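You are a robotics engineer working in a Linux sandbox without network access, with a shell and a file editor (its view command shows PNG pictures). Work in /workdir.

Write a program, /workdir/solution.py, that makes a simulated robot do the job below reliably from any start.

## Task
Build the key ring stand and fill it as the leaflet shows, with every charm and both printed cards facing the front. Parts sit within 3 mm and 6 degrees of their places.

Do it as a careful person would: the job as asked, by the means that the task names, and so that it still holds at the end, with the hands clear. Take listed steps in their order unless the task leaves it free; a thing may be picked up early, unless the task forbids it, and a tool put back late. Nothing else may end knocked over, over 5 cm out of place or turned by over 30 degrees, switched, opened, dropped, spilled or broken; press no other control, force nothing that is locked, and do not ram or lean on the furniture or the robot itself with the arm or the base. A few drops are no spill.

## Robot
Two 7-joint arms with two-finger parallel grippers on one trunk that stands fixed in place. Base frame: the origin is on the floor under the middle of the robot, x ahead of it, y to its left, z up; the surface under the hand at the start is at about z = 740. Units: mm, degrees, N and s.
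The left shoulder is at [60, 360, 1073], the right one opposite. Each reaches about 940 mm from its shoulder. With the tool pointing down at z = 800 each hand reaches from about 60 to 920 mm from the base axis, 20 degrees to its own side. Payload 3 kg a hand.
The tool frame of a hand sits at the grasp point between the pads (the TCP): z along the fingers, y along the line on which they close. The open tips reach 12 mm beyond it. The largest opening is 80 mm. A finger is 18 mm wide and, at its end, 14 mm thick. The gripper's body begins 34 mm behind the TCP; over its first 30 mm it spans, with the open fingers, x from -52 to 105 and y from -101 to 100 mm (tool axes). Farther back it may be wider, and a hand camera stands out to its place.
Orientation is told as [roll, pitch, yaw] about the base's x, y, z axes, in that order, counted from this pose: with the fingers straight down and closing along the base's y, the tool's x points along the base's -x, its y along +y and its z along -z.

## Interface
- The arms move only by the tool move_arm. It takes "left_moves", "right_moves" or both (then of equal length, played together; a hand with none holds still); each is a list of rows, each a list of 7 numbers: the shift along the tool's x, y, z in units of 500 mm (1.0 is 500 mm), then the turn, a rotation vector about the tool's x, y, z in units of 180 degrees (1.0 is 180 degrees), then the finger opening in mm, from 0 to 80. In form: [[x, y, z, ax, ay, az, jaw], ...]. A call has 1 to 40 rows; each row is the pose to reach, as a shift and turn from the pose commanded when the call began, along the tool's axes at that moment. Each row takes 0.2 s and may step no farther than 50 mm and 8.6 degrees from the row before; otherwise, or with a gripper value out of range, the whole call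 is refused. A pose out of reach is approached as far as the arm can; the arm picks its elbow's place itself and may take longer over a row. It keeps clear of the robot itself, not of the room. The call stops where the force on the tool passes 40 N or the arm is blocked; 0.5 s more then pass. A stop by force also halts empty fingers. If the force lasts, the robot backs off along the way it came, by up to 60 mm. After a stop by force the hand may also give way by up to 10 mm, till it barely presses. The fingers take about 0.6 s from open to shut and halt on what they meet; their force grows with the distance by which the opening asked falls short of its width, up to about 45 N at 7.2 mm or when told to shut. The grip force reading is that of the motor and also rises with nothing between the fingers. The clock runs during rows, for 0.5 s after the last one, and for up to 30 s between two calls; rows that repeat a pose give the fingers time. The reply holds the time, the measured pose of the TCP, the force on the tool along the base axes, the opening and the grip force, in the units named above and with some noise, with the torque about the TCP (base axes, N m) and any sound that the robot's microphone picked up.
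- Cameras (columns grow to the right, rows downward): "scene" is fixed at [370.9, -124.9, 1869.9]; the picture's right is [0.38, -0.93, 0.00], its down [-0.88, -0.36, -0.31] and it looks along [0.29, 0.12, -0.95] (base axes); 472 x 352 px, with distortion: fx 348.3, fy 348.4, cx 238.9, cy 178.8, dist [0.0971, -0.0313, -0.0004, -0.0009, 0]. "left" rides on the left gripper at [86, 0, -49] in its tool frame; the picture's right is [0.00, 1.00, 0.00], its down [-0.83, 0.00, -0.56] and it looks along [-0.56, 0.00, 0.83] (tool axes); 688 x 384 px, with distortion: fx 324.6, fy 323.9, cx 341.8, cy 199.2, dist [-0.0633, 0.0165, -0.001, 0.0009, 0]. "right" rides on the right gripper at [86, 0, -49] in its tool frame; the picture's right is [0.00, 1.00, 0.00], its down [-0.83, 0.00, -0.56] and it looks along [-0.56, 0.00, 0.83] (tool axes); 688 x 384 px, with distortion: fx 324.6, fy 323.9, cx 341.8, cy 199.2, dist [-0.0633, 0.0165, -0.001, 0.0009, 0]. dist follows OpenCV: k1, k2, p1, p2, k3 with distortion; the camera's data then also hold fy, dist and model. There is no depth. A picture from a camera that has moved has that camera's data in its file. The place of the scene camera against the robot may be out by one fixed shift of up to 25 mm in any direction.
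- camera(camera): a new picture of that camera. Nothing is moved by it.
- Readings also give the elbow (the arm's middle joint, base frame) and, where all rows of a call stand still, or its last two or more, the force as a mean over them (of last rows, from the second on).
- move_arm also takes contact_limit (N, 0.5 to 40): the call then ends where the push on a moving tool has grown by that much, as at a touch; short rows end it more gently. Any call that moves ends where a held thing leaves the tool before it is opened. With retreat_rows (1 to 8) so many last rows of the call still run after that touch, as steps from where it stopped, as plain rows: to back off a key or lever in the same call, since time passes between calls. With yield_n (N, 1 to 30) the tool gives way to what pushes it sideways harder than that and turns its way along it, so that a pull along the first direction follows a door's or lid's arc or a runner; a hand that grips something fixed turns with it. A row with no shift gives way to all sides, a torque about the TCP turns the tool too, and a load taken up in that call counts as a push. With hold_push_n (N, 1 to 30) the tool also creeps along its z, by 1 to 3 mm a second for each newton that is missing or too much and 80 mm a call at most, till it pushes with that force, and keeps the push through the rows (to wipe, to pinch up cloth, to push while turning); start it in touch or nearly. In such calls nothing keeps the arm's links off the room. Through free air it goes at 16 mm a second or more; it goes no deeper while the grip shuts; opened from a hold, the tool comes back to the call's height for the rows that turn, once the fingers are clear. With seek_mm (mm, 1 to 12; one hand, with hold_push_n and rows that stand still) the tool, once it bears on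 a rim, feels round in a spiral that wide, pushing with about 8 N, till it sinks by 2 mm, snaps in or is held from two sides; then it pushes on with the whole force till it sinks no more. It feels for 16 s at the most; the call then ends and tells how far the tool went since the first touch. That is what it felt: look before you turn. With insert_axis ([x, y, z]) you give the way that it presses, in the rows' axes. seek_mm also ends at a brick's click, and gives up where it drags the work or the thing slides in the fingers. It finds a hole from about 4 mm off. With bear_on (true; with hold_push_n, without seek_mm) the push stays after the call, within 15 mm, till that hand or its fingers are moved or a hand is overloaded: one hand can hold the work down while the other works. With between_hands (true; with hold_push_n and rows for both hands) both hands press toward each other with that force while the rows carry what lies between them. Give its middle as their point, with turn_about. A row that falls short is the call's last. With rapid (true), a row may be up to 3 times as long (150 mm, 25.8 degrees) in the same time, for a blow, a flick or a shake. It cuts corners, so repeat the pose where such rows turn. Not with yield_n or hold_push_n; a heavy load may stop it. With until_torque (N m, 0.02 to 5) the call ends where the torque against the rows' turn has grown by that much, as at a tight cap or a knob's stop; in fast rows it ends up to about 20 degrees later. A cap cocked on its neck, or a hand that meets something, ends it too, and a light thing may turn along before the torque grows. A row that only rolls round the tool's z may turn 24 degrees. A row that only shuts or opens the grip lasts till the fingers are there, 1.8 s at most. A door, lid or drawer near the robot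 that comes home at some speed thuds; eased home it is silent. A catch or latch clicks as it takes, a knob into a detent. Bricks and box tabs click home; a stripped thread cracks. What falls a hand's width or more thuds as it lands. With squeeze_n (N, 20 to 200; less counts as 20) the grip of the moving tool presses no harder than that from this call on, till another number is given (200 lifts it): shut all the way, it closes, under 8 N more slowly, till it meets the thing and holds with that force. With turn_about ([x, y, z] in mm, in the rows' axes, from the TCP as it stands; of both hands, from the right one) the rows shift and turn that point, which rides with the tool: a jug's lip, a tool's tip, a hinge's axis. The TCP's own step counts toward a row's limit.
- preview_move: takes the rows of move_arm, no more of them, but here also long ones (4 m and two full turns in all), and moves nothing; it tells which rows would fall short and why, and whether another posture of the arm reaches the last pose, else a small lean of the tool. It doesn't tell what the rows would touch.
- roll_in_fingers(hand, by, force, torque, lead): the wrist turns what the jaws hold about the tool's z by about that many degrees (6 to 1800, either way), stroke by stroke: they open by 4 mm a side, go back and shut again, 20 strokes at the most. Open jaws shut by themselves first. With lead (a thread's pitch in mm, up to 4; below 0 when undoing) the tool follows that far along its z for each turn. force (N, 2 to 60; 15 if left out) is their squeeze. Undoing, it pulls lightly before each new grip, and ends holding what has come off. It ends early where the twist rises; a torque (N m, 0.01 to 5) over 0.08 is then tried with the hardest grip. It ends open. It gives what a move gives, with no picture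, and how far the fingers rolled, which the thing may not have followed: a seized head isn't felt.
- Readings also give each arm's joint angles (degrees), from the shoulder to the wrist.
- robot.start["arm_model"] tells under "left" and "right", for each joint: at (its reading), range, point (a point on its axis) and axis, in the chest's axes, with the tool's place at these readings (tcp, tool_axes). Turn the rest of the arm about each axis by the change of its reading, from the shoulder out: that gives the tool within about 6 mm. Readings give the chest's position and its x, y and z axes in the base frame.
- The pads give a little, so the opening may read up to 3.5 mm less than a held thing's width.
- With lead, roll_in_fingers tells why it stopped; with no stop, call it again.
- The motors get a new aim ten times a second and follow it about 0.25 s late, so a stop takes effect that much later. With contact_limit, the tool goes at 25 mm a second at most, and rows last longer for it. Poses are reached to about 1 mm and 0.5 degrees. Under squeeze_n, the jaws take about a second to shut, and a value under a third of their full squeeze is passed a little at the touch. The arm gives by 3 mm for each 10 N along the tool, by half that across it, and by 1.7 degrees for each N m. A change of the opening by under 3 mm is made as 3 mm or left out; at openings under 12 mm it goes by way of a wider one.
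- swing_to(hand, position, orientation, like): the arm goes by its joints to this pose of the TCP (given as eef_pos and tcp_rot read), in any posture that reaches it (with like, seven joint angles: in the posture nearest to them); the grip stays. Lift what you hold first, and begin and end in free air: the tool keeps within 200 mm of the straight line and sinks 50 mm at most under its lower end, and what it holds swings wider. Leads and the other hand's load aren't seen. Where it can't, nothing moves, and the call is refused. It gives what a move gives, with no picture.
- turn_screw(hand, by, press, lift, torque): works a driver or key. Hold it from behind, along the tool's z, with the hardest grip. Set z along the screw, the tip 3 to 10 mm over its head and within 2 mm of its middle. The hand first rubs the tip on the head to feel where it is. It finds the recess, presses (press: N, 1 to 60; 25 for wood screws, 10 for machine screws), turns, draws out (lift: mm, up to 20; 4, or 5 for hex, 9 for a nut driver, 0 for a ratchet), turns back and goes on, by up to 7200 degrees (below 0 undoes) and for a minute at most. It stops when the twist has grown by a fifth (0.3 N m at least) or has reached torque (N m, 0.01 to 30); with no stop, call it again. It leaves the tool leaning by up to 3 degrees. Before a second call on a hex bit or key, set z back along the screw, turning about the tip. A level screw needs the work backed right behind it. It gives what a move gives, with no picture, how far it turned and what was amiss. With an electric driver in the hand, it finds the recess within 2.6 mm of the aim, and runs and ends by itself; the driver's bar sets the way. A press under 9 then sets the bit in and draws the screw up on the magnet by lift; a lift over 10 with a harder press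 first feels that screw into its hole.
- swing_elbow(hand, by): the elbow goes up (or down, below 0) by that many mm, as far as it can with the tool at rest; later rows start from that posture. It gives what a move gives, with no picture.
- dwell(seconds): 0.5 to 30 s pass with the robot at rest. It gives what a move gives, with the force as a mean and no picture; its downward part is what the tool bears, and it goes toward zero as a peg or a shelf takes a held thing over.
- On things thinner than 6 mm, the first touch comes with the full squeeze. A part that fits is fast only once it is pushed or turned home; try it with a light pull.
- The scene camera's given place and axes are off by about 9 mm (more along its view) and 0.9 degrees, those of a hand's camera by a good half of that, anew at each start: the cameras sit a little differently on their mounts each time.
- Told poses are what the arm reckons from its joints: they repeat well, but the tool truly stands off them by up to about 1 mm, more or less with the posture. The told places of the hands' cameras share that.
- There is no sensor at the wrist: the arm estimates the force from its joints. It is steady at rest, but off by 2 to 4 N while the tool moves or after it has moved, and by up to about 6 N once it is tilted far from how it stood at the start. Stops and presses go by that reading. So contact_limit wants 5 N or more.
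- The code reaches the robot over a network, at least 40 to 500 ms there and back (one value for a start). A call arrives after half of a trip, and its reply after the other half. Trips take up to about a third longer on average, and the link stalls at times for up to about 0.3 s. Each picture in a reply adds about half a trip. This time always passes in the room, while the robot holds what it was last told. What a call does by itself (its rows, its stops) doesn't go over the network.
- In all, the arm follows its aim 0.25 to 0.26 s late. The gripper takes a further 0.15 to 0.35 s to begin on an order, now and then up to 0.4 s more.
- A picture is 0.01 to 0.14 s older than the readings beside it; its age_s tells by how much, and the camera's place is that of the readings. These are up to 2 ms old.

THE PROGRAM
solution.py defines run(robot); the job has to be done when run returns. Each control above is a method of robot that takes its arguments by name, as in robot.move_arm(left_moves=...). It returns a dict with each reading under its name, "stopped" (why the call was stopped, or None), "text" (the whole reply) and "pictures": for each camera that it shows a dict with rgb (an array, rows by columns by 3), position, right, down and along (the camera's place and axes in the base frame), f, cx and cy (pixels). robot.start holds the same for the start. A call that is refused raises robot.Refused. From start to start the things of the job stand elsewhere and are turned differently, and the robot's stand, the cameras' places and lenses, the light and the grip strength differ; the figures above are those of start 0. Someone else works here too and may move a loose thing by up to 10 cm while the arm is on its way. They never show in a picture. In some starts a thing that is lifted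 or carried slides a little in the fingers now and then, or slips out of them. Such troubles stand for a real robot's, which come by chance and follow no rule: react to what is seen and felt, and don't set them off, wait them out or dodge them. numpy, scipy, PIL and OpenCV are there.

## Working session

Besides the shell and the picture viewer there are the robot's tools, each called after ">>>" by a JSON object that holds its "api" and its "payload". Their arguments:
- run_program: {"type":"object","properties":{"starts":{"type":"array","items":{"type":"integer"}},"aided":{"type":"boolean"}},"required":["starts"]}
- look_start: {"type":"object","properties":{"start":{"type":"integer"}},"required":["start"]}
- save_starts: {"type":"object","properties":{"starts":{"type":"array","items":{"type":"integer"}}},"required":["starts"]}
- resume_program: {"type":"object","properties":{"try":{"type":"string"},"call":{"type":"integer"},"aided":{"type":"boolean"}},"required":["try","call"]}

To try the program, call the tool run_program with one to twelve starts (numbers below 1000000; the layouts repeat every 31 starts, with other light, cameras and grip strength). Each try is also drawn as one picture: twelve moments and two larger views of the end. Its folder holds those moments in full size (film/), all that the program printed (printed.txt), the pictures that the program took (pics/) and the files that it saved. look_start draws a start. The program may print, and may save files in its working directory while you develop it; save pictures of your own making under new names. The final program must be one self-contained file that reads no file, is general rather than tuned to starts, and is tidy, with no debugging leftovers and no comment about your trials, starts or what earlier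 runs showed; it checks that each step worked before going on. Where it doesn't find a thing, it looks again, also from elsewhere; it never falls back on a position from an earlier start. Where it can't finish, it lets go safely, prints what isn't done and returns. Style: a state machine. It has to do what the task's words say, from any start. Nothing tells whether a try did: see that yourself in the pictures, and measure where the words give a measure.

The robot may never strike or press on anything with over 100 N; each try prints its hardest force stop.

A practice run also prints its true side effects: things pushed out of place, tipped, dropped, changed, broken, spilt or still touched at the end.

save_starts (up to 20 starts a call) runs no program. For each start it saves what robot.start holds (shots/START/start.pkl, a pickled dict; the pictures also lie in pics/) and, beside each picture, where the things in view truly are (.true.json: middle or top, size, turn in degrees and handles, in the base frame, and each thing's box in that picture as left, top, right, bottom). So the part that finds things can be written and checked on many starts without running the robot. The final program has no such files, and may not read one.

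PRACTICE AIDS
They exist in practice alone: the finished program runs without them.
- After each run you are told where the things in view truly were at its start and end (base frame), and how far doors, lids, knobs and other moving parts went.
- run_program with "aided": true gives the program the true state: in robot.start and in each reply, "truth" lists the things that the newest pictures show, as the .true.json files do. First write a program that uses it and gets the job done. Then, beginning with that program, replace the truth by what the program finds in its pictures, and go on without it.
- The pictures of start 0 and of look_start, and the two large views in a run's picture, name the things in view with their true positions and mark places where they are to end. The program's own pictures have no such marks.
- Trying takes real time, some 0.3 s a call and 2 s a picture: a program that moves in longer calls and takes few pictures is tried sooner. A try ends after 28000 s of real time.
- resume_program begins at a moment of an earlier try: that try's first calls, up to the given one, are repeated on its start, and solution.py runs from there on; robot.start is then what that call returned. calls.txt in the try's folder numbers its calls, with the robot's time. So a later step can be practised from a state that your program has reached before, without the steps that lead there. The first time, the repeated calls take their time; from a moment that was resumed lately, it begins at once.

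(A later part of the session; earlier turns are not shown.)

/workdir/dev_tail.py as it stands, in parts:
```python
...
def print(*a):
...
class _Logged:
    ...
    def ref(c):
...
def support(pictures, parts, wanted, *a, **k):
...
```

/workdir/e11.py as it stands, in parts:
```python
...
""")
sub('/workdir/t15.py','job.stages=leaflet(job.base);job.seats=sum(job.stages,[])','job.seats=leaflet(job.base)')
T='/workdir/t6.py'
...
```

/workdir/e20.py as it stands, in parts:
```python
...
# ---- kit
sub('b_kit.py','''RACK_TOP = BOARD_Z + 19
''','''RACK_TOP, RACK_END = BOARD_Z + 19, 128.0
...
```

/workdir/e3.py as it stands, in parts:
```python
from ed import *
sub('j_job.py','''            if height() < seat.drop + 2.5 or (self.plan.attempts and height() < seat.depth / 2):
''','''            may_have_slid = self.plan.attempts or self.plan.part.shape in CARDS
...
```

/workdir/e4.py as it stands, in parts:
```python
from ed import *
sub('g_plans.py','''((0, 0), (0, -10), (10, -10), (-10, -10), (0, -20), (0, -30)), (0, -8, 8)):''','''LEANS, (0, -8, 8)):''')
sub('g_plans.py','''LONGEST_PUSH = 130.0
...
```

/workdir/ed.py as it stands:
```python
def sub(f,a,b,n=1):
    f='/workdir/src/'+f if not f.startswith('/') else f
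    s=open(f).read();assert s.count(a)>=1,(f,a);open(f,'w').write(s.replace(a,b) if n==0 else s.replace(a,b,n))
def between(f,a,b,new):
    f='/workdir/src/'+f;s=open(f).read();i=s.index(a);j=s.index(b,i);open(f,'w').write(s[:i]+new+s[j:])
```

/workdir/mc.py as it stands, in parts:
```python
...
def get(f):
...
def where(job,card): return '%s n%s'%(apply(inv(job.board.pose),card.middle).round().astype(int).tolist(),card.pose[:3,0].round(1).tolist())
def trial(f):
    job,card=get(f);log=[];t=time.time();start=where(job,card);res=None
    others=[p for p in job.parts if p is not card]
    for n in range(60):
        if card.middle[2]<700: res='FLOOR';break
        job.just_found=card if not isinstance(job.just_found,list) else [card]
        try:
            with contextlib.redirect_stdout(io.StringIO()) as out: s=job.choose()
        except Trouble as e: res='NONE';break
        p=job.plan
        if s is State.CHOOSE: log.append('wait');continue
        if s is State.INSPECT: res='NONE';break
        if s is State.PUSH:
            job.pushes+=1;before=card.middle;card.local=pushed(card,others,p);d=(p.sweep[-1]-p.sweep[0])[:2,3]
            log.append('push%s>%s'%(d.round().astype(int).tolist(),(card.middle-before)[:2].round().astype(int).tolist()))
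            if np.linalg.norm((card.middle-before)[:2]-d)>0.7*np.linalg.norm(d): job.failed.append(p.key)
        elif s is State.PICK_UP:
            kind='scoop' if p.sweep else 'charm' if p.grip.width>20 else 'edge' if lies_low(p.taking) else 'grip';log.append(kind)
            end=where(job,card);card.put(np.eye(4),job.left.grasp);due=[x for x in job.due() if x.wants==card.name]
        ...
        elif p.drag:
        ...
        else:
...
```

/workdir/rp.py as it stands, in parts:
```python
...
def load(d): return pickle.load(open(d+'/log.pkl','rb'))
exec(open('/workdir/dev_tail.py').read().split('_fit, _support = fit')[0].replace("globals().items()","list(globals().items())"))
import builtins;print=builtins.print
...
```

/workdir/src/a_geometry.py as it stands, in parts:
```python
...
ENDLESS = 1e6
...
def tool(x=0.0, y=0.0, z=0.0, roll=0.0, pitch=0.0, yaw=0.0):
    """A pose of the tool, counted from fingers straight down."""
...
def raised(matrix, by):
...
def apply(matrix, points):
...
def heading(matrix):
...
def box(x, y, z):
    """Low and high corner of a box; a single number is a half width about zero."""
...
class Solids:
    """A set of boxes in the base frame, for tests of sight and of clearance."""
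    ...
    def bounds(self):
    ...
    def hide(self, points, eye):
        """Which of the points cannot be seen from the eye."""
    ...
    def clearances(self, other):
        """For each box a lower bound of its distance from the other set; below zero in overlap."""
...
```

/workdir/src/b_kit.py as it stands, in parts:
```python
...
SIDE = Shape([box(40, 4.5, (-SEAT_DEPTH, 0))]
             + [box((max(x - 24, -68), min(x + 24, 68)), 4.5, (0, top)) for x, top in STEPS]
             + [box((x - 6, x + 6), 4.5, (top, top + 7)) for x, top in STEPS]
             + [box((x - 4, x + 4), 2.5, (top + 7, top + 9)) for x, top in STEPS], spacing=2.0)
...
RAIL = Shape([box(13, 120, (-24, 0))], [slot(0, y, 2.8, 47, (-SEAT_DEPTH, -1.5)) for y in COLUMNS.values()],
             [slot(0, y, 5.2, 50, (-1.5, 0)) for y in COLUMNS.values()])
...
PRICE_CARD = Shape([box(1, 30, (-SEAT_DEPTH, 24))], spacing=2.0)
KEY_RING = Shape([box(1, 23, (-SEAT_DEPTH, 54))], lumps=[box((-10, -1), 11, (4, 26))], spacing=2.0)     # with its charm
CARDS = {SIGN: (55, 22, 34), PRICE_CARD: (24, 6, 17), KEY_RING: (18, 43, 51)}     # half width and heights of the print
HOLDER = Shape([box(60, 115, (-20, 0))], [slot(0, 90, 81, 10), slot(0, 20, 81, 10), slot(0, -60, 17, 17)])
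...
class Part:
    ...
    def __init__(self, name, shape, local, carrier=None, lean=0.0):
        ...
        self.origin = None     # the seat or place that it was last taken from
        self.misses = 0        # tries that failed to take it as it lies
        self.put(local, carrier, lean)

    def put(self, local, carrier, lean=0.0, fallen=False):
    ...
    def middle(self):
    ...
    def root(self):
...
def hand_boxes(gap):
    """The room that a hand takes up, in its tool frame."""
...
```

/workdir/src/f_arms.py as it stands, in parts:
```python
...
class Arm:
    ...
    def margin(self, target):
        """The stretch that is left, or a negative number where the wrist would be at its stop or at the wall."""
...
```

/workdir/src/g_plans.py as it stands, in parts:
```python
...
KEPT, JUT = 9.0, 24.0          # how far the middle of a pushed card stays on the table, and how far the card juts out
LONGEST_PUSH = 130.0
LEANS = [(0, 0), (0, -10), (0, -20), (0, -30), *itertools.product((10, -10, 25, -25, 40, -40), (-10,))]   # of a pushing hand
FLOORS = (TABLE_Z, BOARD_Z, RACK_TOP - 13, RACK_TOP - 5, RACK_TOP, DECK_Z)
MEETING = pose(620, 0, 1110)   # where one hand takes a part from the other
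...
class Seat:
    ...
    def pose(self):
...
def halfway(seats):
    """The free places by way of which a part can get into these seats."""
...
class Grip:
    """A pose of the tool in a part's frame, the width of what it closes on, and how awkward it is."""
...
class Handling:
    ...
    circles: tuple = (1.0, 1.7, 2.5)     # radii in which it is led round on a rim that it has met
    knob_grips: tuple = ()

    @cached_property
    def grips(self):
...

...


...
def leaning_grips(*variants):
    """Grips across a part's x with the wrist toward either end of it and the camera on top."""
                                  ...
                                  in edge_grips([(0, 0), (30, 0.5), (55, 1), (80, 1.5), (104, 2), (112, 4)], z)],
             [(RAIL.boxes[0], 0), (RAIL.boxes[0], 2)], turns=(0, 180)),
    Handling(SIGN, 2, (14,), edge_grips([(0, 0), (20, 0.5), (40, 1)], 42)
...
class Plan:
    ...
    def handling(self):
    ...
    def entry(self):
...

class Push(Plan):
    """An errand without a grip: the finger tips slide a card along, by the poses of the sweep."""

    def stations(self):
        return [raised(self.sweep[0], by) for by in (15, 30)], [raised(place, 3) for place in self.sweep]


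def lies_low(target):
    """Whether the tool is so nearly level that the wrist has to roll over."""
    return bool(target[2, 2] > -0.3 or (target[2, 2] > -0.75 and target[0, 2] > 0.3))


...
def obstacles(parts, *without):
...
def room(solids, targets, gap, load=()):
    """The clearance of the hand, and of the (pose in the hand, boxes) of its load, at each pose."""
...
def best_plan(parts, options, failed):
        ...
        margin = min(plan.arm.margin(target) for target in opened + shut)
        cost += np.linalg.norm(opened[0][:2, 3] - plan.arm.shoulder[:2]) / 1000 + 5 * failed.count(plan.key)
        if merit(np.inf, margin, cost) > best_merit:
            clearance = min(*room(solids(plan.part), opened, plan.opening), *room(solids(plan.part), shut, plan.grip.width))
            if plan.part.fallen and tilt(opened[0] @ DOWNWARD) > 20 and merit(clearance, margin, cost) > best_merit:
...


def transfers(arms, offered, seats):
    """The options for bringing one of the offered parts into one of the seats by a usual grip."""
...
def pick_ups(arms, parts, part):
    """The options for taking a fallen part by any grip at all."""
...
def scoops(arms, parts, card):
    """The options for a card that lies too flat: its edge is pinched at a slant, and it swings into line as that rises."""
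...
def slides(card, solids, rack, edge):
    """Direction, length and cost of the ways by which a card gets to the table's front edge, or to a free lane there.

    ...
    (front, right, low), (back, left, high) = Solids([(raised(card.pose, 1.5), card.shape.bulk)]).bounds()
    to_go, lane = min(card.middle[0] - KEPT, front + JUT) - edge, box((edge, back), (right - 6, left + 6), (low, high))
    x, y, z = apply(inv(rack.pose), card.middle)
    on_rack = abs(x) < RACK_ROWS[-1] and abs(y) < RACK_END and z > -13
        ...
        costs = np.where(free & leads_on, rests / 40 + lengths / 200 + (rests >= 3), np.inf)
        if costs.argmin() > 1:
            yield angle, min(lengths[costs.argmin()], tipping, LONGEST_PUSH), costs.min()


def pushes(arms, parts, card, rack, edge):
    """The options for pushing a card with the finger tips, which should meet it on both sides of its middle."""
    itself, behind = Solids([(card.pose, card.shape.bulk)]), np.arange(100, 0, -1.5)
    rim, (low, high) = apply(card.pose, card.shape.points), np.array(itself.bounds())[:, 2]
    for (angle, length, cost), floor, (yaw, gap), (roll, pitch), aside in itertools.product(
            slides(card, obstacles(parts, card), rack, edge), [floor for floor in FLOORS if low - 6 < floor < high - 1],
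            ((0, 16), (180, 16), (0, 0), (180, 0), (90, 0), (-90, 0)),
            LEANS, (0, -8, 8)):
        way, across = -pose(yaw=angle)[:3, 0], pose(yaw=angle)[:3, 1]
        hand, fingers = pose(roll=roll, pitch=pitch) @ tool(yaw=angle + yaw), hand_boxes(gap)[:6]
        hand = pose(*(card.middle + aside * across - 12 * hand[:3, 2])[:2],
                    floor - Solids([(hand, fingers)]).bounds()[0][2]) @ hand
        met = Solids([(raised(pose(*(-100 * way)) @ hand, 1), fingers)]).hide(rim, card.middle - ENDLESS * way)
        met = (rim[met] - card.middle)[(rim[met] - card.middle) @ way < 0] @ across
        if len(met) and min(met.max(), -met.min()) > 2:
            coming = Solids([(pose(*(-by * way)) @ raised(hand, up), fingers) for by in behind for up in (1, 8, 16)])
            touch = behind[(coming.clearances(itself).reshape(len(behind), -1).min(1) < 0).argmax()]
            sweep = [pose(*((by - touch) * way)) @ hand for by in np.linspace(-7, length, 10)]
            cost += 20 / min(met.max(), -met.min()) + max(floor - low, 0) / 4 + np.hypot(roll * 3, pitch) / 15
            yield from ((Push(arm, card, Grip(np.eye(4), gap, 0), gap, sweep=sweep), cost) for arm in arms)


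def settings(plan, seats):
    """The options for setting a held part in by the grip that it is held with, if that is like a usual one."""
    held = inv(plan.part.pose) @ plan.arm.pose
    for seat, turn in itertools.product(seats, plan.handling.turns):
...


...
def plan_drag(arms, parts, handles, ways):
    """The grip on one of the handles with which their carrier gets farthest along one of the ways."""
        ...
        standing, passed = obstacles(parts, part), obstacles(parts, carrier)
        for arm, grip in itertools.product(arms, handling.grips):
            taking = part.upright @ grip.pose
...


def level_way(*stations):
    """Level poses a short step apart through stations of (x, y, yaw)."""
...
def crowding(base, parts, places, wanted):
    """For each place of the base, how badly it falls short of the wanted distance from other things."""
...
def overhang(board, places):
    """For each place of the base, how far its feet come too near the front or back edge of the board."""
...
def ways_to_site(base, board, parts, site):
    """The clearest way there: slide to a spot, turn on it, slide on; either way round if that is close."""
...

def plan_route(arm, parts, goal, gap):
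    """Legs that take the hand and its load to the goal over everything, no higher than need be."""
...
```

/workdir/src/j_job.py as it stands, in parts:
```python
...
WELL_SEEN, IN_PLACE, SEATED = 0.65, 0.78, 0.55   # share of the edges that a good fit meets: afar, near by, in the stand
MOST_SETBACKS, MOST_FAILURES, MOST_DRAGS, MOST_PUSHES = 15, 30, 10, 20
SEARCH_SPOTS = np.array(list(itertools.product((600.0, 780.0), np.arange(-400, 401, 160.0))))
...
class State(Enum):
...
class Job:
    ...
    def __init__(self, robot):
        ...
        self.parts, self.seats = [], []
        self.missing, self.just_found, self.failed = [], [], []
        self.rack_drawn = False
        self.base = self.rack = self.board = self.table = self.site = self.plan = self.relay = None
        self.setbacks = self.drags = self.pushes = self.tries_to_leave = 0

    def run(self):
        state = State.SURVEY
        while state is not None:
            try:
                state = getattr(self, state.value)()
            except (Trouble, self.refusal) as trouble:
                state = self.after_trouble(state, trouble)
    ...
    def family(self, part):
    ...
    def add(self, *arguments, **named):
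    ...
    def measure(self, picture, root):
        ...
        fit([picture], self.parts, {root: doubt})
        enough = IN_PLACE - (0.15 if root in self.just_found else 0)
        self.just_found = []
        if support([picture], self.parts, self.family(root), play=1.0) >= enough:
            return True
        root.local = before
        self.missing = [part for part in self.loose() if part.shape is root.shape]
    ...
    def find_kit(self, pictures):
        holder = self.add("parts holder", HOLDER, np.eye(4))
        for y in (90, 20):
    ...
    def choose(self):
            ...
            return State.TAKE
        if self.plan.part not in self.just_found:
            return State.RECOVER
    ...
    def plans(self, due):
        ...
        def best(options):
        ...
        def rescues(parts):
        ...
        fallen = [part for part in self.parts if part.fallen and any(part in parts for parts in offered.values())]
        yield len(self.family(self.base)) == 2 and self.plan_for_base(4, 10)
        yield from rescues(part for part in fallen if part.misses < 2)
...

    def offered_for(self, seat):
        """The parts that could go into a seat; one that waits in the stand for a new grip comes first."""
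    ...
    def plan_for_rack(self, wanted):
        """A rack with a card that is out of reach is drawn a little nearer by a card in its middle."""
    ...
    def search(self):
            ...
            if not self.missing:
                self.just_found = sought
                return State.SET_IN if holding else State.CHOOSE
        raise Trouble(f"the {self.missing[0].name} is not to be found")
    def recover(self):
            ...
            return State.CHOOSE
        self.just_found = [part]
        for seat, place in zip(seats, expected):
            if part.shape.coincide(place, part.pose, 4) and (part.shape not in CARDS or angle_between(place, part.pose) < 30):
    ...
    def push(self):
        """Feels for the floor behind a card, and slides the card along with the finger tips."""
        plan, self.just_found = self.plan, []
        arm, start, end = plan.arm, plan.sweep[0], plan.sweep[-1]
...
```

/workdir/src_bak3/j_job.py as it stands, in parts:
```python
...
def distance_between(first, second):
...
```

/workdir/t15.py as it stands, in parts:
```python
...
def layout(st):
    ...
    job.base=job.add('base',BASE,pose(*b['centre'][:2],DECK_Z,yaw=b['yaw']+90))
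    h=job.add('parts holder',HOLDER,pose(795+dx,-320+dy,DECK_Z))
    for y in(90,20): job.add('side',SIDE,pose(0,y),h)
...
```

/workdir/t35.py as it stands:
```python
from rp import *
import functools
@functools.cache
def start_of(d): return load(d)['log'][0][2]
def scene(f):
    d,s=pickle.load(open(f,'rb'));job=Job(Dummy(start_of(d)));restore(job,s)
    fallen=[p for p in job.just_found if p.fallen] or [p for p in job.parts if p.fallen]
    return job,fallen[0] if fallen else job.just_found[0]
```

```bash
cd /workdir && python - <<'E'
from ed import *
# state machine: refound counter, step cap, colour check, futile pushes, making room
sub('b_kit.py','''        self.misses = 0        # tries that failed to take it as it lies
''','''        self.misses = 0        # tries that failed to take it as it lies
        self.refound = 0       # searches that found it since it was last made out from close by
''')
j='j_job.py'
sub(j,'MOST_SETBACKS, MOST_FAILURES, MOST_DRAGS, MOST_PUSHES = 15, 30, 10, 20','MOST_STEPS, MOST_SETBACKS, MOST_FAILURES, MOST_DRAGS, MOST_PUSHES = 800, 15, 30, 12, 24')
sub(j,'''        self.missing, self.just_found, self.failed = [], [], []
        self.rack_drawn = False
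        self.base = self.rack = self.board = self.table = self.site = self.plan = self.relay = None
''','''        self.missing, self.failed = [], []
        self.rack_drawn = self.base_aside = False
        self.base = self.holder = self.rack = self.board = self.table = None
        self.site = self.plan = self.relay = self.just_found = None
''')
sub(j,'''        state = State.SURVEY
        while state is not None:
            try:
                state = getattr(self, state.value)()
''','''        state, steps = State.SURVEY, itertools.count()
        while state is not None:
            try:
                state = getattr(self, state.value)() if next(steps) != MOST_STEPS else State.FINISH
''')
sub(j,'''        enough = IN_PLACE - (0.15 if root in self.just_found else 0)
        self.just_found = []
        if support([picture], self.parts, self.family(root), play=1.0) >= enough:
            return True
''','''        self.just_found = None
        if support([picture], self.parts, self.family(root), play=1.0) >= IN_PLACE - 0.15 * root.refound:
            root.refound = 0
            return True
''')
sub(j,'''                self.just_found = sought
''','''                self.just_found = None
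                for part in sought:
                    part.refound += 1
''')
sub(j,'if self.plan.part not in self.just_found:','if self.plan.part is not self.just_found:')
sub(j,'''        self.just_found = [part]
''','''        self.just_found = part
        if isinstance(self.plan, Push) and np.linalg.norm(part.middle[:2] - last) > 0.7 * self.plan.length:
            self.failed.append(self.plan.key)
''')
sub(j,'plan, self.just_found = self.plan, []','plan, self.just_found = self.plan, None',0)
sub(j,'''        holder = self.add("parts holder", HOLDER, np.eye(4))''','''        holder = self.holder = self.add("parts holder", HOLDER, np.eye(4))''')
between(j,'        yield len(self.family(self.base)) == 2 and self.plan_for_base(4, 10)','    def offered_for(self, seat):','''        cards = [part for part in fallen if part.shape in CARDS]
        yield len(self.family(self.base)) == 2 and self.plan_for_base(4, 10)
        yield self.base_aside and not cards and self.plan_for_room(False)
        yield from rescues(part for part in fallen if part.misses < 2)
        for name, seat in {seat.wants: seat for seat in due}.items():
            yield best(transfers(self.arms, tidy[seat], [seat for seat in due if seat.wants == name]))
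            yield best(transfers(self.arms, [part for part in tidy[seat] if part.root is not self.base], halfway([seat])))
        yield any(tidy.values()) and (self.plan_for_base(2.5, 6) or self.plan_for_rack(sum(tidy.values(), [])))
        yield from (best(transfers(self.arms, parts, [None])) for parts in tidy.values())
        if self.pushes < MOST_PUSHES:
            yield from (best(pushes(self.arms, self.parts, card, self.rack, self.table.pose[0, 3])) for card in cards)
        yield cards and self.plan_for_room(True)
        yield from rescues(part for part in fallen if part.misses >= 2)

    def base_is_caught(self):
        return overhang(self.board, [self.base.pose])[0] > 16 and self.base.pose[0, 3] < self.site[0] - 12

    def plan_for_base(self, degrees, distance):
        """The base is turned to face the robot and drawn near."""
        (x, y), yaw = self.base.pose[:2, 3], heading(self.base.pose)
        if abs(yaw) < degrees and np.linalg.norm(self.site - (x, y)) < distance:
            return None
        if self.base_is_caught():
            return self.drag_base([level_way((x, y, yaw), (x + 40, y, yaw))])
        return self.drag_base(ways_to_site(self.base, self.board, self.parts, self.site))

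    def plan_for_room(self, aside):
        """To make room for the hand at a fallen card the stand is drawn aside, in front of the holder, and later back."""
        way = way_past(self.base, self.holder, self.board, self.parts, self.site, aside)
        plan = self.drag_base([way]) if len(way) > 2 else None
        self.base_aside = bool(plan) or (aside and self.base_aside)
        return plan

    def drag_base(self, ways):
        """A side or a rail serves as a handle."""
        handles = [part for part in self.family(self.base) if part.shape in (SIDE, RAIL)]
        plan = plan_drag(self.arms, self.parts, handles, ways) if self.drags < MOST_DRAGS else None
        self.drags += plan is not None
        return plan

''')
g='g_plans.py'
sub(g,'''def plan_route(arm''','''def way_past(base, holder, board, parts, site, aside):
    """The way from the site to a spot in front of the holder, or back from there, as far as it is clear."""
    (front, _, _), (_, left, _) = Solids([(holder.pose, HOLDER.boxes)]).bounds()
    (x, y), lane = base.pose[:2, 3], max(front - 105, board.pose[0, 3] - 82)
    stations = [(lane, max(y, left + 140), -3), (lane, left + 15, -3)] if aside else [(x, site[1], 0), (*site, 0)]
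    way = level_way((x, y, heading(base.pose)), *stations)
    shortfall = np.sqrt(crowding(base, parts, [base.pose, *way], 2))
    return way[:np.cumprod(shortfall[1:] <= shortfall[0] + 1).sum()]


def plan_route(arm''')
sub(g,'''class Push(Plan):
    """An errand without a grip: the finger tips slide a card along, by the poses of the sweep."""
''','''class Push(Plan):
    """An errand without a grip: the finger tips slide a card along, by the poses of the sweep."""

    @property
    def length(self):
        return distance_between(self.sweep[0], self.sweep[-1])

    @property
    def key(self):
        return self.part, self.turn, self.opening
''')
sub(g,'''    knob_grips: tuple = ()
''','''    knob_grips: tuple = ()
    end_grips: tuple = ()      # for dragging only
''')
sub(g,'''[(RAIL.boxes[0], 0), (RAIL.boxes[0], 2)], turns=(0, 180)),''','''[(RAIL.boxes[0], 0), (RAIL.boxes[0], 2)], turns=(0, 180),
             end_grips=[Grip(place, 26, cost) for place, cost in leaning_grips((116, -8, 70, 3))]),''')
sub(g,'for arm, grip in itertools.product(arms, handling.grips):','for arm, grip in itertools.product(arms, [*handling.grips, *handling.end_grips]):')
sub('/workdir/t15.py',"h=job.add('parts holder'","h=job.holder=job.add('parts holder'")
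E
sed -n 40,110p dev_tail.py
```

```text
        return job.parts.index(c)
    simple = {k: v for k, v in vars(job).items() if isinstance(v, (int, float, bool, str, np.ndarray, type(None)))}
    return dict(parts=[(p.name, [k for k, v in _SHAPES.items() if v is p.shape][0], p.local, ref(p.carrier), p.lean) for p in job.parts],
                seats={s.label: ref(s.part) if s.part in job.parts else 0 for s in job.seats if s.part}, fallen=[p.fallen for p in job.parts],
                origins=[p.origin and (p.origin.local, p.origin.host and ref(p.origin.host.part)) for p in job.parts], found=[ref(p) for p in job.just_found], simple=simple,
                arms=[{k: v for k, v in vars(a).items() if isinstance(v, (int, float, np.ndarray))} for a in job.arms])
def _restore(job, snap):
    job.parts = [Part(n, _SHAPES[s], np.eye(4)) for n, s, *_ in snap['parts']]
    for p, (n, s, local, c, lean) in zip(job.parts, snap['parts']):
        p.local, p.lean, p.carrier = local, lean, None if c is None else job.parts[c]
    vars(job).update(snap['simple'])
    job.base = job.parts[0]; job.rack = [p for p in job.parts if p.shape is RACK][0]
    job.board = next((p for p in job.parts if p.shape is BOARD), None) or Part('board', BOARD, levelled(job.rack) @ RACK_TO_BOARD)
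    job.seats = leaflet(job.base)
    if isinstance(snap['seats'], list):
        old = [s.label for s in job.seats[:8]] + [f'{c} key ring in row {r}' for c, r in zip('yellow blue red white red red white white blue blue yellow yellow'.split(), '111123322332')]
        snap = dict(snap, seats={l: k for l, k in zip(old, snap['seats']) if k is not None})
    for s in job.seats: s.part = job.parts[snap['seats'][s.label]] if s.label in snap['seats'] else None
    for p, f, o in zip(job.parts, snap.get('fallen', []), snap.get('origins', [])):
        p.fallen = f; p.origin = o and Seat('former place', p.name, o[0], None if o[1] is None else Seat('', '', None, part=job.parts[o[1]]))
    job.just_found = [job.parts[k] for k in snap.get('found', [])]
    for a, d in zip(job.arms, snap['arms']): vars(a).update(d)
    if job.board not in job.parts: job.parts.insert(1, job.board)
    job.table = next((p for p in job.parts if p.shape is TABLE), None)
    if not job.table:
        r = job.rack.pose; job.table = Part('table', TABLE, pose(505.7 + 50 * (r[0, 3] > 728), 580 + 50 * round((r[1, 3] - 270) / 50), TABLE_Z)); job.parts.insert(1, job.table)
        job.left.wall = job.table.pose[1, 3]
_fit, _support = fit, support
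def fit(pictures, parts, doubts, *a, **k):
    before = {p: p.pose for p in doubts}
    r = _fit(pictures, parts, doubts, *a, **k)
    if _VERBOSE[0]:
        for p in doubts: print('      fit', p.name, to_vector(inv(before[p]) @ p.pose))
    return r
def support(pictures, parts, wanted, *a, **k):
    r = _support(pictures, parts, wanted, *a, **k)
    if _VERBOSE[0]: print('      support', wanted[0].name, np.round(r, 2))
    return r
_astray = Job.astray
def _astray2(self, picture, parts):
    if len(parts) > 1:
        v = _VERBOSE[0]; _VERBOSE[0] = False
        self.measure(picture, self.base)
        for seat in self.seats:
            if seat.part in parts:
                found, quality = self.seen_pose(picture, seat.part)
                print("INSPECT", seat.label, to_vector(inv(seat.part.pose) @ found).round(1), round(quality, 2))
        r = _astray(self, picture, parts); _VERBOSE[0] = v
        return r
    return _astray(self, picture, parts)
Job.astray = _astray2
_face_forward = face_forward
def face_forward(card, counts):
    print('      lettering', counts.tolist()); _face_forward(card, counts)
_VERBOSE = [False]; _OFFSET = 0; _RESUME = None; _STOP_AFTER = None; _HOOK = None
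#CONFIG
def run(robot):
    global _OFFSET
    snaps = {}
    res = _pickle.loads(_b64.b64decode(_RESUME)) if _RESUME else None
    R = _Logged(robot, res['start'] if res else robot.start)
    job = R.job = Job(R)
    if res:
        _restore(job, res['snap']); _OFFSET = res['call']
    count = [0]
    for st in State:
        def wrap(name, f):
            def g():
                if name == 'survey' and res and not snaps:
                    return State.CHOOSE
                _VERBOSE[0] = name != 'survey'
```

```bash
cd /workdir && python - <<'E'
from ed import *
d='/workdir/dev_tail.py'
sub(d,"found=[ref(p) for p in job.just_found], simple=simple","found=[ref(p) for p in [job.just_found] if p], simple=simple")
sub(d,"job.just_found = [job.parts[k] for k in snap.get('found', [])]","job.just_found = next((job.parts[k] for k in snap.get('found', [])), None); job.holder = [p for p in job.parts if p.shape is HOLDER][0]")
sub('/workdir/t35.py',"fallen=[p for p in job.just_found if p.fallen] or","fallen=[p for p in [job.just_found] if p and p.fallen] or")
sub('/workdir/t35.py',"job.just_found[0]","job.just_found")
sub('/workdir/mc.py',"job.just_found=card if not isinstance(job.just_found,list) else [card]","job.just_found=card")
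g='g_plans.py'
between(g,'def pushes(arms','def settings(plan','''def pushes(arms, parts, card, rack, edge):
    """The options for pushing a card with the finger tips, which should meet it on both sides of its middle."""
    itself, behind = Solids([(card.pose, card.shape.bulk)]), np.arange(90, 0, -1.5)
    rim, (low, high) = apply(card.pose, card.shape.points), np.array(itself.bounds())[:, 2]
    for (angle, length, cost), floor, (yaw, gap), (lean, slant) in itertools.product(
            slides(card, obstacles(parts, card), rack, edge), [floor for floor in FLOORS if low - 6 < floor < high - 1],
            ((0, 16), (180, 16), (0, 0), (180, 0), (90, 0), (-90, 0)), PUSH_LEANS):
        way, across = -pose(yaw=angle)[:3, 0], pose(yaw=angle)[:3, 1]
        hand, fingers = pose(yaw=angle) @ pose(roll=slant * np.sign(angle or 1), pitch=-lean) @ tool(yaw=yaw), hand_boxes(gap)[:6]
        hand = pose(*(card.middle - 12 * hand[:3, 2])[:2], floor - Solids([(hand, fingers)]).bounds()[0][2]) @ hand
        near = [arm for arm in arms if arm.margin(hand) > 0]
        rear, tips = rim[(rim - card.middle) @ way < 0], Solids([(raised(pose(*(-100 * way)) @ hand, 0.6), fingers)])
        for aside in (0, -4, 4, -8, 8) if near else ():
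            met = (rear[tips.hide(rear - aside * across, card.middle - ENDLESS * way)] - card.middle) @ across
            straddle = min(met.max(initial=0), -met.min(initial=0))
            if straddle > 2:
                start = pose(*(aside * across)) @ hand
                coming = Solids([(pose(*(-by * way)) @ raised(start, up), fingers) for by in behind for up in (1, 12)])
                touch = behind[(coming.clearances(itself).reshape(len(behind), -1).min(1) < 0).argmax()]
                sweep = [pose(*((by - touch) * way)) @ start for by in np.linspace(-7, length, 10)]
                effort = cost + 20 / straddle + max(floor - low, 0) / 4 + np.hypot(lean, 2 * slant) / 15
                yield from ((Push(arm, card, Grip(np.eye(4), gap, 0), gap, angle, sweep=sweep), effort) for arm in near)


''')
sub(g,'''LEANS = [(0, 0), (0, -10), (0, -20), (0, -30), *itertools.product((10, -10, 25, -25, 40, -40), (-10,))]   # of a pushing hand
''','''PUSH_LEANS = [(0, 0), (12, 0), (24, 0), (36, 0), (-20, 0), *itertools.product((0, 24), (-10, -20, 10))]    # ahead and aside
''')
sub(g,'''    to_go, lane = min(card.middle[0] - KEPT, front + JUT) - edge, box((edge, back), (right - 6, left + 6), (low, high))
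''','''    to_go = min(Solids([(card.pose, card.shape.bulk)]).centre[:, 0].min() - KEPT, front + JUT) - edge
    lane = box((edge, back), (right - 6, left + 6), (low, high))
''')
sub(g,'''        if costs.argmin() > 1:
            yield angle, min(lengths[costs.argmin()], tipping, LONGEST_PUSH), costs.min()
''','''        if costs.argmin() > 1:
            length = lengths[costs.argmin()]
            length -= 20 * (length > 45 and rests[costs.argmin()] < 3)      # the last stretch is measured anew
            yield angle, min(length, tipping, LONGEST_PUSH), costs.min()
''')
sub(g,'''        cost += np.linalg.norm(opened[0][:2, 3] - plan.arm.shoulder[:2]) / 1000 + 5 * failed.count(plan.key)
''','''        cost += np.linalg.norm(opened[0][:2, 3] - plan.arm.shoulder[:2]) / 1000
        cost += 5 * failed.count(plan.key) if failed.count(plan.key) < 3 else np.inf
''')
E
cat > t71.py <<'E'
# why no push: best option by each limit
from mc import *
def show(p): return p and '%s %.0f %s z%s x%s'%(p.arm.side,p.opening,p.entry[:3,3].round(),p.entry[:3,2].round(1),p.entry[:3,0].round(1))
def why(job,card,options,n=4):
    sol=obstacles(job.parts,card);rows=[]
    for plan,cost in options:
        o,s=plan.stations();m=min(plan.arm.margin(t) for t in o+s)
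        r=room(sol,o+s,plan.opening) if m>-30 else np.array([-99.]);rows.append((r.min(),m,r.argmin(),plan,cost))
    print(' ',len(rows),'options')
    for r,m,k,plan,cost in sorted(rows,key=lambda e:-min(e[0],e[1]))[:n]:
        T=sum(plan.stations(),[])[k]
        who=[(p.name,int(np.argmin(Solids([(T,hand_boxes(plan.opening))]).clearances(obstacles([p]))))) for p in job.parts if p is not card and room(obstacles([p]),[T],plan.opening)[0]<1.5]
        print('  room %.1f at %d margin %.0f'%(r,k,m),show(plan),plan.sweep and (plan.sweep[-1]-plan.sweep[0])[:2,3].round(),who)
if __name__=='__main__':
  for f in sys.argv[1:]:
    job,card=get(f if '/' in f else 'mc/%s.pkl'%f)
    if os.environ.get('A'): job.base.local=way_past(job.base,job.holder,job.board,[p for p in job.parts if p is not card],job.site,True)[-1]
    if os.environ.get('E'): job.parts=[p for p in job.parts if p is card or not(p.shape is KEY_RING and p.root is job.rack)]
    print(f,card.name,card.middle.round(),where(job,card),card.pose[:3,1],'rack',job.rack.pose[:3,3].round())
    print('  ways',[(round(a),round(l),float(round(c,1))) for a,l,c in slides(card,obstacles(job.parts,card),job.rack,job.table.pose[0,3])])
    t=time.time();why(job,card,pushes(job.arms,job.parts,card,job.rack,job.table.pose[0,3]));print('  %.0fs'%(time.time()-t))
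    if os.environ.get('G'): why(job,card,pick_ups(job.arms,job.parts,card));why(job,card,scoops(job.arms,job.parts,card))
E
export OMP_NUM_THREADS=1 OPENBLAS_NUM_THREADS=1; grep -v " ok " mc0.txt | cut -c1-5 | sed 's/.*/mc\/&.pkl/' | timeout 570 xargs -P2 -n1 python mc.py | sort | cut -c1-330
```

```text
00_06 ok red [-82, 207, 20] n[-0.0, 0.0, 1.0] ........ drag base l [-29, -150] push[0, -47]>[-3, -46] scoop  38s
00_17 ok yellow [-73, 201, 17] n[-0.2, 0.0, 1.0] drag base l [-29, -150] push[0, -41]>[4, -34] scoop  29s
02_01 ok price card [48, 176, 20] n[0.4, 0.1, 0.9] drag base r [-54, -149] scoop  7s
04_01 ok price card [72, 219, 7] n[-0.0, 0.0, 1.0] push[0, 137]>[4, 130] push[0, 92]>[-1, 88] push[0, 45]>[0, 41] push[-137, 0]>[-132, 0] push[-125, 0]>[-120, 0] push[-23, 9]>[-11, 8] push[-14, 5]>[-7, 4] edge  86s
04_11 ok white [-34, 159, 27] n[0.3, 0.3, 0.9] ...... drag base l [-29, -150] scoop  21s
06_01 ok price card [111, 210, 20] n[-0.0, -0.0, -1.0] push[0, 137]>[12, 109] push[0, 137]>[0, 128] scoop  20s
06_02 ok white [-82, 188, 7] n[0.0, 0.0, -1.0] ............... drag base l [-29, -150] charm  27s
08_01 NONE price card [31, 193, 8] n[-0.0, -0.0, 1.0] push[0, -33]>[1, -27] wait ................. [33, 165, 7] n[0.0, -0.2, 1.0] 47s
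08_06 ok red [-97, 166, 26] n[-0.3, 0.3, 0.9] ........ drag base r [14, -155] scoop  17sTraceback (most recent call last):
  File "/workdir/mc.py", line 42, in <module>
    for f in sys.argv[1:]: trial(f)
                           ~~~~~^^^
  File "/workdir/mc.py", line 36, in trial
    p.part.put(p.seat.local,p.seat.host.part,lean_of(p.part))
               ^^^^^^^^^^^^
AttributeError: 'NoneType' object has no attribute 'local'
Traceback (most recent call last):
  File "/workdir/mc.py", line 42, in <module>
    for f in sys.argv[1:]: trial(f)
                           ~~~~~^^^
  File "/workdir/mc.py", line 36, in trial
    p.part.put(p.seat.local,p.seat.host.part,lean_of(p.part))
               ^^^^^^^^^^^^
AttributeError: 'NoneType' object has no attribute 'local'
Traceback (most recent call last):
  File "/workdir/mc.py", line 42, in <module>
    for f in sys.argv[1:]: trial(f)
                           ~~~~~^^^
  File "/workdir/mc.py", line 36, in trial
    p.part.put(p.seat.local,p.seat.host.part,lean_of(p.part))
               ^^^^^^^^^^^^
AttributeError: 'NoneType' object has no attribute 'local'
```

```bash
cd /workdir && python - <<'E'
from ed import *
sub('j_job.py','yield self.base_aside and not cards and self.plan_for_room(False)','yield self.base_aside and any(tidy.values()) and self.plan_for_room(False)')
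sub('g_plans.py','''    (x, y), lane = base.pose[:2, 3], max(front - 105, board.pose[0, 3] - 82)
    stations = [(lane, max(y, left + 140), -3), (lane, left + 15, -3)] if aside else [(x, site[1], 0), (*site, 0)]
''','''    x, y = base.pose[:2, 3]
    lane = min(x, max(front - 105, board.pose[0, 3] - 82))
    yaw = -3 if lane > front - 111 else 0          # keeps the leading corner off the holder
    stations = [(lane, max(y, left + 140), yaw), (lane, left + 15, yaw)] if aside else [(x, site[1], 0), (*site, 0)]
''')
E
export OMP_NUM_THREADS=1 OPENBLAS_NUM_THREADS=1; A=1 G=1 python t71.py 00_00 00_01 08_00 | cut -c1-220
```

```text
00_00 sign [790. 312. 769.] [80, 342, 20] n[-0.0, 0.0, 1.0] [ 0.42  0.91 -0.  ] rack [702. 270. 768.]
  ways []
  0 options
  0s
  0 options
  0 options
00_01 price card [788. 121. 754.] [78, 151, 5] n[0.0, -0.1, 1.0] [-0.16  0.98  0.11] rack [702. 270. 768.]
  ways [(20, 130, 1.5), (45, 130, 5.3), (70, 130, 7.3), (90, 18, 7.9)]
  1235 options
  room 3.0 at 2 margin 12 left 0 [788. 168. 772.] z[ 0.   0.4 -0.9] x[-1.  0. -0.] [  0. -25.] []
  room 3.0 at 2 margin 8 left 0 [792. 168. 772.] z[ 0.   0.4 -0.9] x[-1.  0. -0.] [  0. -25.] []
  room 3.0 at 2 margin 15 left 0 [784. 166. 772.] z[ 0.   0.4 -0.9] x[-1.  0. -0.] [  0. -25.] []
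  room 3.0 at 2 margin 46 left 0 [786. 167. 773.] z[ 0.2  0.4 -0.9] x[-1.   0.1 -0.2] [  0. -25.] []
  13s
  0 options
  0 options
08_00 sign [890. 283. 750.] [130, 363, 1] n[-0.0, -0.0, -1.0] [ 0.28  0.96 -0.  ] rack [718. 220. 769.]
  ways [(-90, 130, 9.6), (90, 130, 10.2)]
  4 options
  room 3.0 at 2 margin -7 left 0 [892. 201. 767.] z[ 0.2 -0.4 -0.9] x[-1.  -0.1 -0.2] [  0. 137.] []
  room -99.0 at 0 margin -100 left 0 [896. 205. 766.] z[ 0.2 -0.4 -0.9] x[-0.   0.9 -0.4] [  0. 137.] []
  room -99.0 at 0 margin -100 left 0 [896. 205. 766.] z[ 0.2 -0.4 -0.9] x[ 0.  -0.9  0.4] [  0. 137.] []
  room -99.0 at 0 margin -100 left 0 [892. 201. 767.] z[ 0.2 -0.4 -0.9] x[1.  0.1 0.2] [  0. 137.] []
  0s
  0 options
  0 options
```

```bash
cd /workdir && cat > mcall.sh <<'E'
export OMP_NUM_THREADS=1 OPENBLAS_NUM_THREADS=1
out=$1; shift
ls "$@" | xargs -P2 -n1 python mc.py > $out 2>&1
echo ok $(grep -c " ok " $out) of $(wc -l < $out)
E
sh mcall.sh mc1.txt mc/*.pkl
```

```text
Still running in the background as job /tmp/bash_jobs.1000/1f1ea0ee74a2 (pid 16498).
```

```bash
cd /workdir && wc -l mc1.txt; sort mc1.txt | grep -v " ok " | cut -c1-260
```

```text
107 mc1.txt
                           ~~~~~^^^
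                           ~~~~~^^^
                           ~~~~~^^^
                           ~~~~~^^^
                           ~~~~~^^^
                           ~~~~~^^^
                           ~~~~~^^^
               ^^^^^^^^^^^^
               ^^^^^^^^^^^^
               ^^^^^^^^^^^^
               ^^^^^^^^^^^^
               ^^^^^^^^^^^^
               ^^^^^^^^^^^^
               ^^^^^^^^^^^^
    for f in sys.argv[1:]: trial(f)
    for f in sys.argv[1:]: trial(f)
    for f in sys.argv[1:]: trial(f)
    for f in sys.argv[1:]: trial(f)
    for f in sys.argv[1:]: trial(f)
    for f in sys.argv[1:]: trial(f)
    for f in sys.argv[1:]: trial(f)
    p.part.put(p.seat.local,p.seat.host.part,lean_of(p.part))
    p.part.put(p.seat.local,p.seat.host.part,lean_of(p.part))
    p.part.put(p.seat.local,p.seat.host.part,lean_of(p.part))
    p.part.put(p.seat.local,p.seat.host.part,lean_of(p.part))
    p.part.put(p.seat.local,p.seat.host.part,lean_of(p.part))
    p.part.put(p.seat.local,p.seat.host.part,lean_of(p.part))
    p.part.put(p.seat.local,p.seat.host.part,lean_of(p.part))
  File "/workdir/mc.py", line 36, in trial
  File "/workdir/mc.py", line 36, in trial
  File "/workdir/mc.py", line 36, in trial
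  File "/workdir/mc.py", line 36, in trial
  File "/workdir/mc.py", line 36, in trial
  File "/workdir/mc.py", line 36, in trial
  File "/workdir/mc.py", line 36, in trial
  File "/workdir/mc.py", line 42, in <module>
  File "/workdir/mc.py", line 42, in <module>
  File "/workdir/mc.py", line 42, in <module>
  File "/workdir/mc.py", line 42, in <module>
  File "/workdir/mc.py", line 42, in <module>
  File "/workdir/mc.py", line 42, in <module>
  File "/workdir/mc.py", line 42, in <module>
AttributeError: 'NoneType' object has no attribute 'local'
AttributeError: 'NoneType' object has no attribute 'local'
AttributeError: 'NoneType' object has no attribute 'local'
AttributeError: 'NoneType' object has no attribute 'local'
AttributeError: 'NoneType' object has no attribute 'local'
AttributeError: 'NoneType' object has no attribute 'local'
AttributeError: 'NoneType' object has no attribute 'local'
Traceback (most recent call last):
Traceback (most recent call last):
Traceback (most recent call last):
Traceback (most recent call last):
Traceback (most recent call last):
Traceback (most recent call last):
Traceback (most recent call last):
```

```bash
cd /workdir && kill -- -$(cat /tmp/bash_jobs.1000/1f1ea0ee74a2/pid); grep -E "^[0-9]" mc1.txt | sort | cut -c1-230; python - <<'E'
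import glob
done={l[:5] for l in open('/workdir/mc1.txt')}
last=max(d for d in done if d[0].isdigit())
print([f[-9:-4] for f in sorted(glob.glob('/workdir/mc/*.pkl')) if f[-9:-4] not in done and f[-9:-4]<last])
E
```

```text
00_03 ok red [-181, 390, 0] n[-0.1, 0.0, 1.0] scoop  13s
00_05 ok blue [-181, 170, 3] n[-0.4, -0.0, 0.9] scoop  3s
00_06 ok red [-82, 207, 20] n[-0.0, 0.0, 1.0] ........ drag base l [-29, -150] push[0, -47]>[-3, -46] scoop  52s
00_14 ok blue [23, 262, 20] n[0.0, 0.0, -1.0] charm  1s
00_17 ok yellow [-73, 201, 17] n[-0.2, 0.0, 1.0] drag base l [-29, -150] push[0, -41]>[4, -34] scoop  36s
02_01 ok price card [48, 176, 20] n[0.4, 0.1, 0.9] drag base r [-54, -149] scoop  4s
02_02 ok white [-181, 102, 0] n[-0.1, 0.0, 1.0] edge  1s
02_03 ok red [-166, 371, 9] n[-0.3, -0.0, 1.0] ........... push[-19, 52]>[-18, 19] edge  111s
02_04 ok yellow [-160, 316, 9] n[-0.3, 0.0, 0.9] .............. push[0, 137]>[2, 135] scoop  83s
02_07 ok red [-50, 7, 99] n[0.4, 0.0, 0.9] scoop  3s
02_08 ok red [-15, 391, 16] n[0.2, -0.0, 1.0] ...... push[0, 49]>[-2, 53] scoop  29s
02_11 ok white [-47, -63, 100] n[0.4, 0.0, 0.9] edge  1s
02_12 ok white [-41, 110, 100] n[0.3, 0.2, 0.9] scoop  2s
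02_13 ok blue [12, 273, 43] n[0.9, -0.4, -0.2] scoop  2s
04_01 ok price card [72, 219, 7] n[-0.0, 0.0, 1.0] push[0, 137]>[4, 130] push[0, 92]>[-1, 88] push[0, 45]>[0, 41] push[-137, 0]>[-132, 0] push[-125, 0]>[-120, 0] push[-23, 9]>[-11, 8] push[-14, 5]>[-7, 4] edge  82s
04_04 ok yellow [-129, 155, 31] n[0.2, -0.3, 0.9] edge  3s
04_06 ok red [-53, 173, 46] n[0.7, 0.7, -0.1] grip  2s
04_07 ok red [-80, 5, 103] n[0.4, 0.2, 0.9] edge  2s
04_10 ok white [-75, 327, 20] n[-0.0, -0.0, 1.0] ....... push[0, 113]>[2, 124] push[-107, 0]>[-101, 0] push[-25, -9]>[-20, -7] edge  102s
04_11 ok white [-34, 159, 27] n[0.3, 0.3, 0.9] ...... drag base l [-29, -150] scoop  24s
04_13 ok blue [-79, 108, 103] n[0.4, -0.2, 0.9] edge  3s
04_16 ok yellow [11, 248, 18] n[0.3, -0.0, -1.0] charm  1s
06_00 ok sign [146, 327, 9] n[-0.4, 0.0, -0.9] push[0, 137]>[22, 127] drag base l [-29, -150] drag base l [0, 0] scoop  31s
06_01 ok price card [111, 210, 20] n[-0.0, -0.0, -1.0] push[0, 137]>[12, 109] push[0, 137]>[0, 128] scoop  20s
06_02 ok white [-82, 188, 7] n[0.0, 0.0, -1.0] ............... drag base l [-29, -150] charm  25s
06_03 ok red [-84, 345, 34] n[0.4, 0.0, -0.9] .. charm  6s
06_08 ok red [-30, 161, 38] n[0.8, 0.4, 0.4] grip  2s
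06_11 ok white [11, 169, 17] n[0.0, 0.7, -0.7] scoop  2s
06_13 ok blue [-79, 104, 100] n[0.4, -0.1, 0.9] scoop  2s
08_03 ok red [-198, 387, 0] n[-0.2, -0.0, 1.0] edge  28s
08_06 ok red [-97, 166, 26] n[-0.3, 0.3, 0.9] ........ drag base l [0, -190] scoop  20s
08_07 ok red [-114, 6, 101] n[0.4, 0.0, 0.9] scoop  6s
08_08 ok red [-51, 294, 22] n[0.4, 0.1, 0.9] ..... scoop  13s
08_09 ok red [-68, -2, 130] n[0.4, 0.0, 0.9] scoop  4s
08_12 ok white [-54, 227, 18] n[-0.3, 0.1, -1.0] charm  1s
08_13 ok blue [-117, 391, 21] n[-0.0, 0.0, 1.0] .. push[0, 49]>[0, 51] grip  17s
08_15 ok blue [16, 283, 18] n[-0.3, -0.0, -1.0] charm  1s
08_16 ok blue [-66, 64, 127] n[0.4, -0.0, 0.9] scoop  2s
08_17 ok yellow [-117, 256, 21] n[-0.0, 0.0, 1.0] . push[0, 137]>[3, 130] push[0, 54]>[2, 64] push[-69, 0]>[-64, 1] scoop  66s
10_01 ok price card [75, 249, 14] n[-0.3, 0.0, 1.0] push[0, 137]>[-12, 127] push[0, 64]>[5, 59] scoop  26s
10_02 ok white [-86, 287, 34] n[0.0, -0.9, -0.5] edge  1s
10_03 ok red [-80, 267, 40] n[0.5, -0.6, -0.6] scoop  2s
10_05 ok blue [-186, 163, 0] n[-0.0, -0.0, 1.0] edge  2s
10_09 ok red [-78, -52, 102] n[0.4, -0.1, 0.9] scoop  3s
10_11 ok white [6, 202, 17] n[0.3, 0.0, -1.0] ...... drag base l [-29, -160] charm  27s
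10_13 ok blue [-30, 124, 105] n[0.6, 0.0, -0.8] charm  1s
10_14 ok blue [-11, 238, 20] n[0.0, -0.0, 1.0] drag base l [-29, -160] push[0, -78]>[8, -80] scoop  20s
10_17 ok yellow [54, 252, 16] n[-0.3, -0.0, -1.0] charm  1s
12_05 ok blue [-181, 200, 0] n[-0.1, -0.0, 1.0] edge  6s
12_10 ok white [-79, 191, 15] n[-0.0, 0.0, 1.0] ........ drag base l [-26, -151] push[0, -31]>[0, -26] push[0, -41]>[0, -35] push[-101, 0]>[-95, 0] push[-27, 0]>[-21, 0] edge  170s
12_11 ok white [-48, -68, 95] n[-0.0, -0.0, 1.0] scoop  3s
['00_00', '00_01', '02_00', '08_00', '08_01', '10_06', '12_00', '12_01']
```

```bash
cd /workdir && python - <<'E'
from ed import *
sub('g_plans.py','(lane, max(y, left + 140), yaw)','(lane, min(y, left + 140), yaw)')
f='/workdir/mc.py'
sub(f,"if s is State.CHOOSE: log.append('wait');continue","""if s is State.CHOOSE:
            log.append('wait');pickle.dump((pickle.load(open(f,'rb'))[0],snapshot(job),job.parts.index(card)),open('mcf/'+f[-9:],'wb'))
            if card.shape is PRICE_CARD: res='NONE';break
            continue""")
sub(f,"        else:\n            p.part.put","        elif p.seat is None: res='HANDOVER';break\n        else:\n            p.part.put")
sub(f,"except Trouble as e: res='NONE';break","except Trouble as e: res='NONE';pickle.dump((pickle.load(open(f,'rb'))[0],snapshot(job),job.parts.index(card)),open('mcf/'+f[-9:-4]+'e.pkl','wb'));break")
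E
mkdir -p mcf; sh mcall.sh mc2.txt $(for k in 00_00 00_01 02_00 08_00 08_01 10_06 12_00 12_01; do echo mc/$k.pkl; done); sort mc2.txt | cut -c1-260
```

```text
ok 0 of 8
00_00 NONE sign [80, 342, 20] n[-0.0, 0.0, 1.0] drag base l [-29, -150] wait drag base l [21, 152] ................. drag base l [-29, -150] [80, 342, 20] n[-0.0, 0.0, 1.0] 55s
00_01 NONE price card [78, 151, 5] n[0.0, -0.1, 1.0] drag base l [-29, -150] push[0, -25]>[-1, -15] wait [76, 136, 1] n[-0.0, 0.0, 1.0] 26s
02_00 NONE sign [74, 280, 25] n[-0.2, -0.0, 1.0] push[0, -120]>[60, -85] push[0, 137]>[-1, 127] push[0, 137]>[15, 129] push[0, 59]>[-1, 53] push[-8, -8]>[0, 0] push[-4, -10]>[-1, -1] push[-8, -8]>[0, 0] push[-8, -8]>[0, 0] push[-8, -8]>[0, 0] push[-8, -8]>[0, 
08_00 NONE sign [130, 363, 1] n[-0.0, -0.0, -1.0] drag base r [0, -190] wait drag base r [0, 190] .................. drag base l [0, -190] [130, 363, 1] n[-0.0, -0.0, -1.0] 52s
08_01 NONE price card [31, 193, 8] n[-0.0, -0.0, 1.0] push[0, -33]>[1, -27] drag base l [0, -190] push[0, -37]>[0, -26] wait [32, 139, 1] n[0.0, -0.0, 1.0] 27s
10_06 NONE red [-79, -24, 73] n[-0.6, 0.0, 0.8] ........ drag base l [-29, -160] wait drag base l [21, 162] .. drag base l [-29, -160] [-112, -217, 73] n[-0.6, 0.0, 0.8] 36s
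12_00 NONE sign [84, 340, 20] n[-0.0, 0.0, 1.0] push[0, 100]>[0, 0] push[0, 100]>[0, 1] push[0, 99]>[1, 0] drag base l [-26, -151] wait drag base r [18, 152] .................. drag base l [-26, -151] [86, 341, 20] n[-0.0, 0.0, 1.0] 88s
12_01 NONE price card [23, 147, 21] n[0.0, -0.0, -1.0] drag base l [-26, -151] wait [0, -42, 21] n[-0.0, -0.0, -1.0] 46s
```

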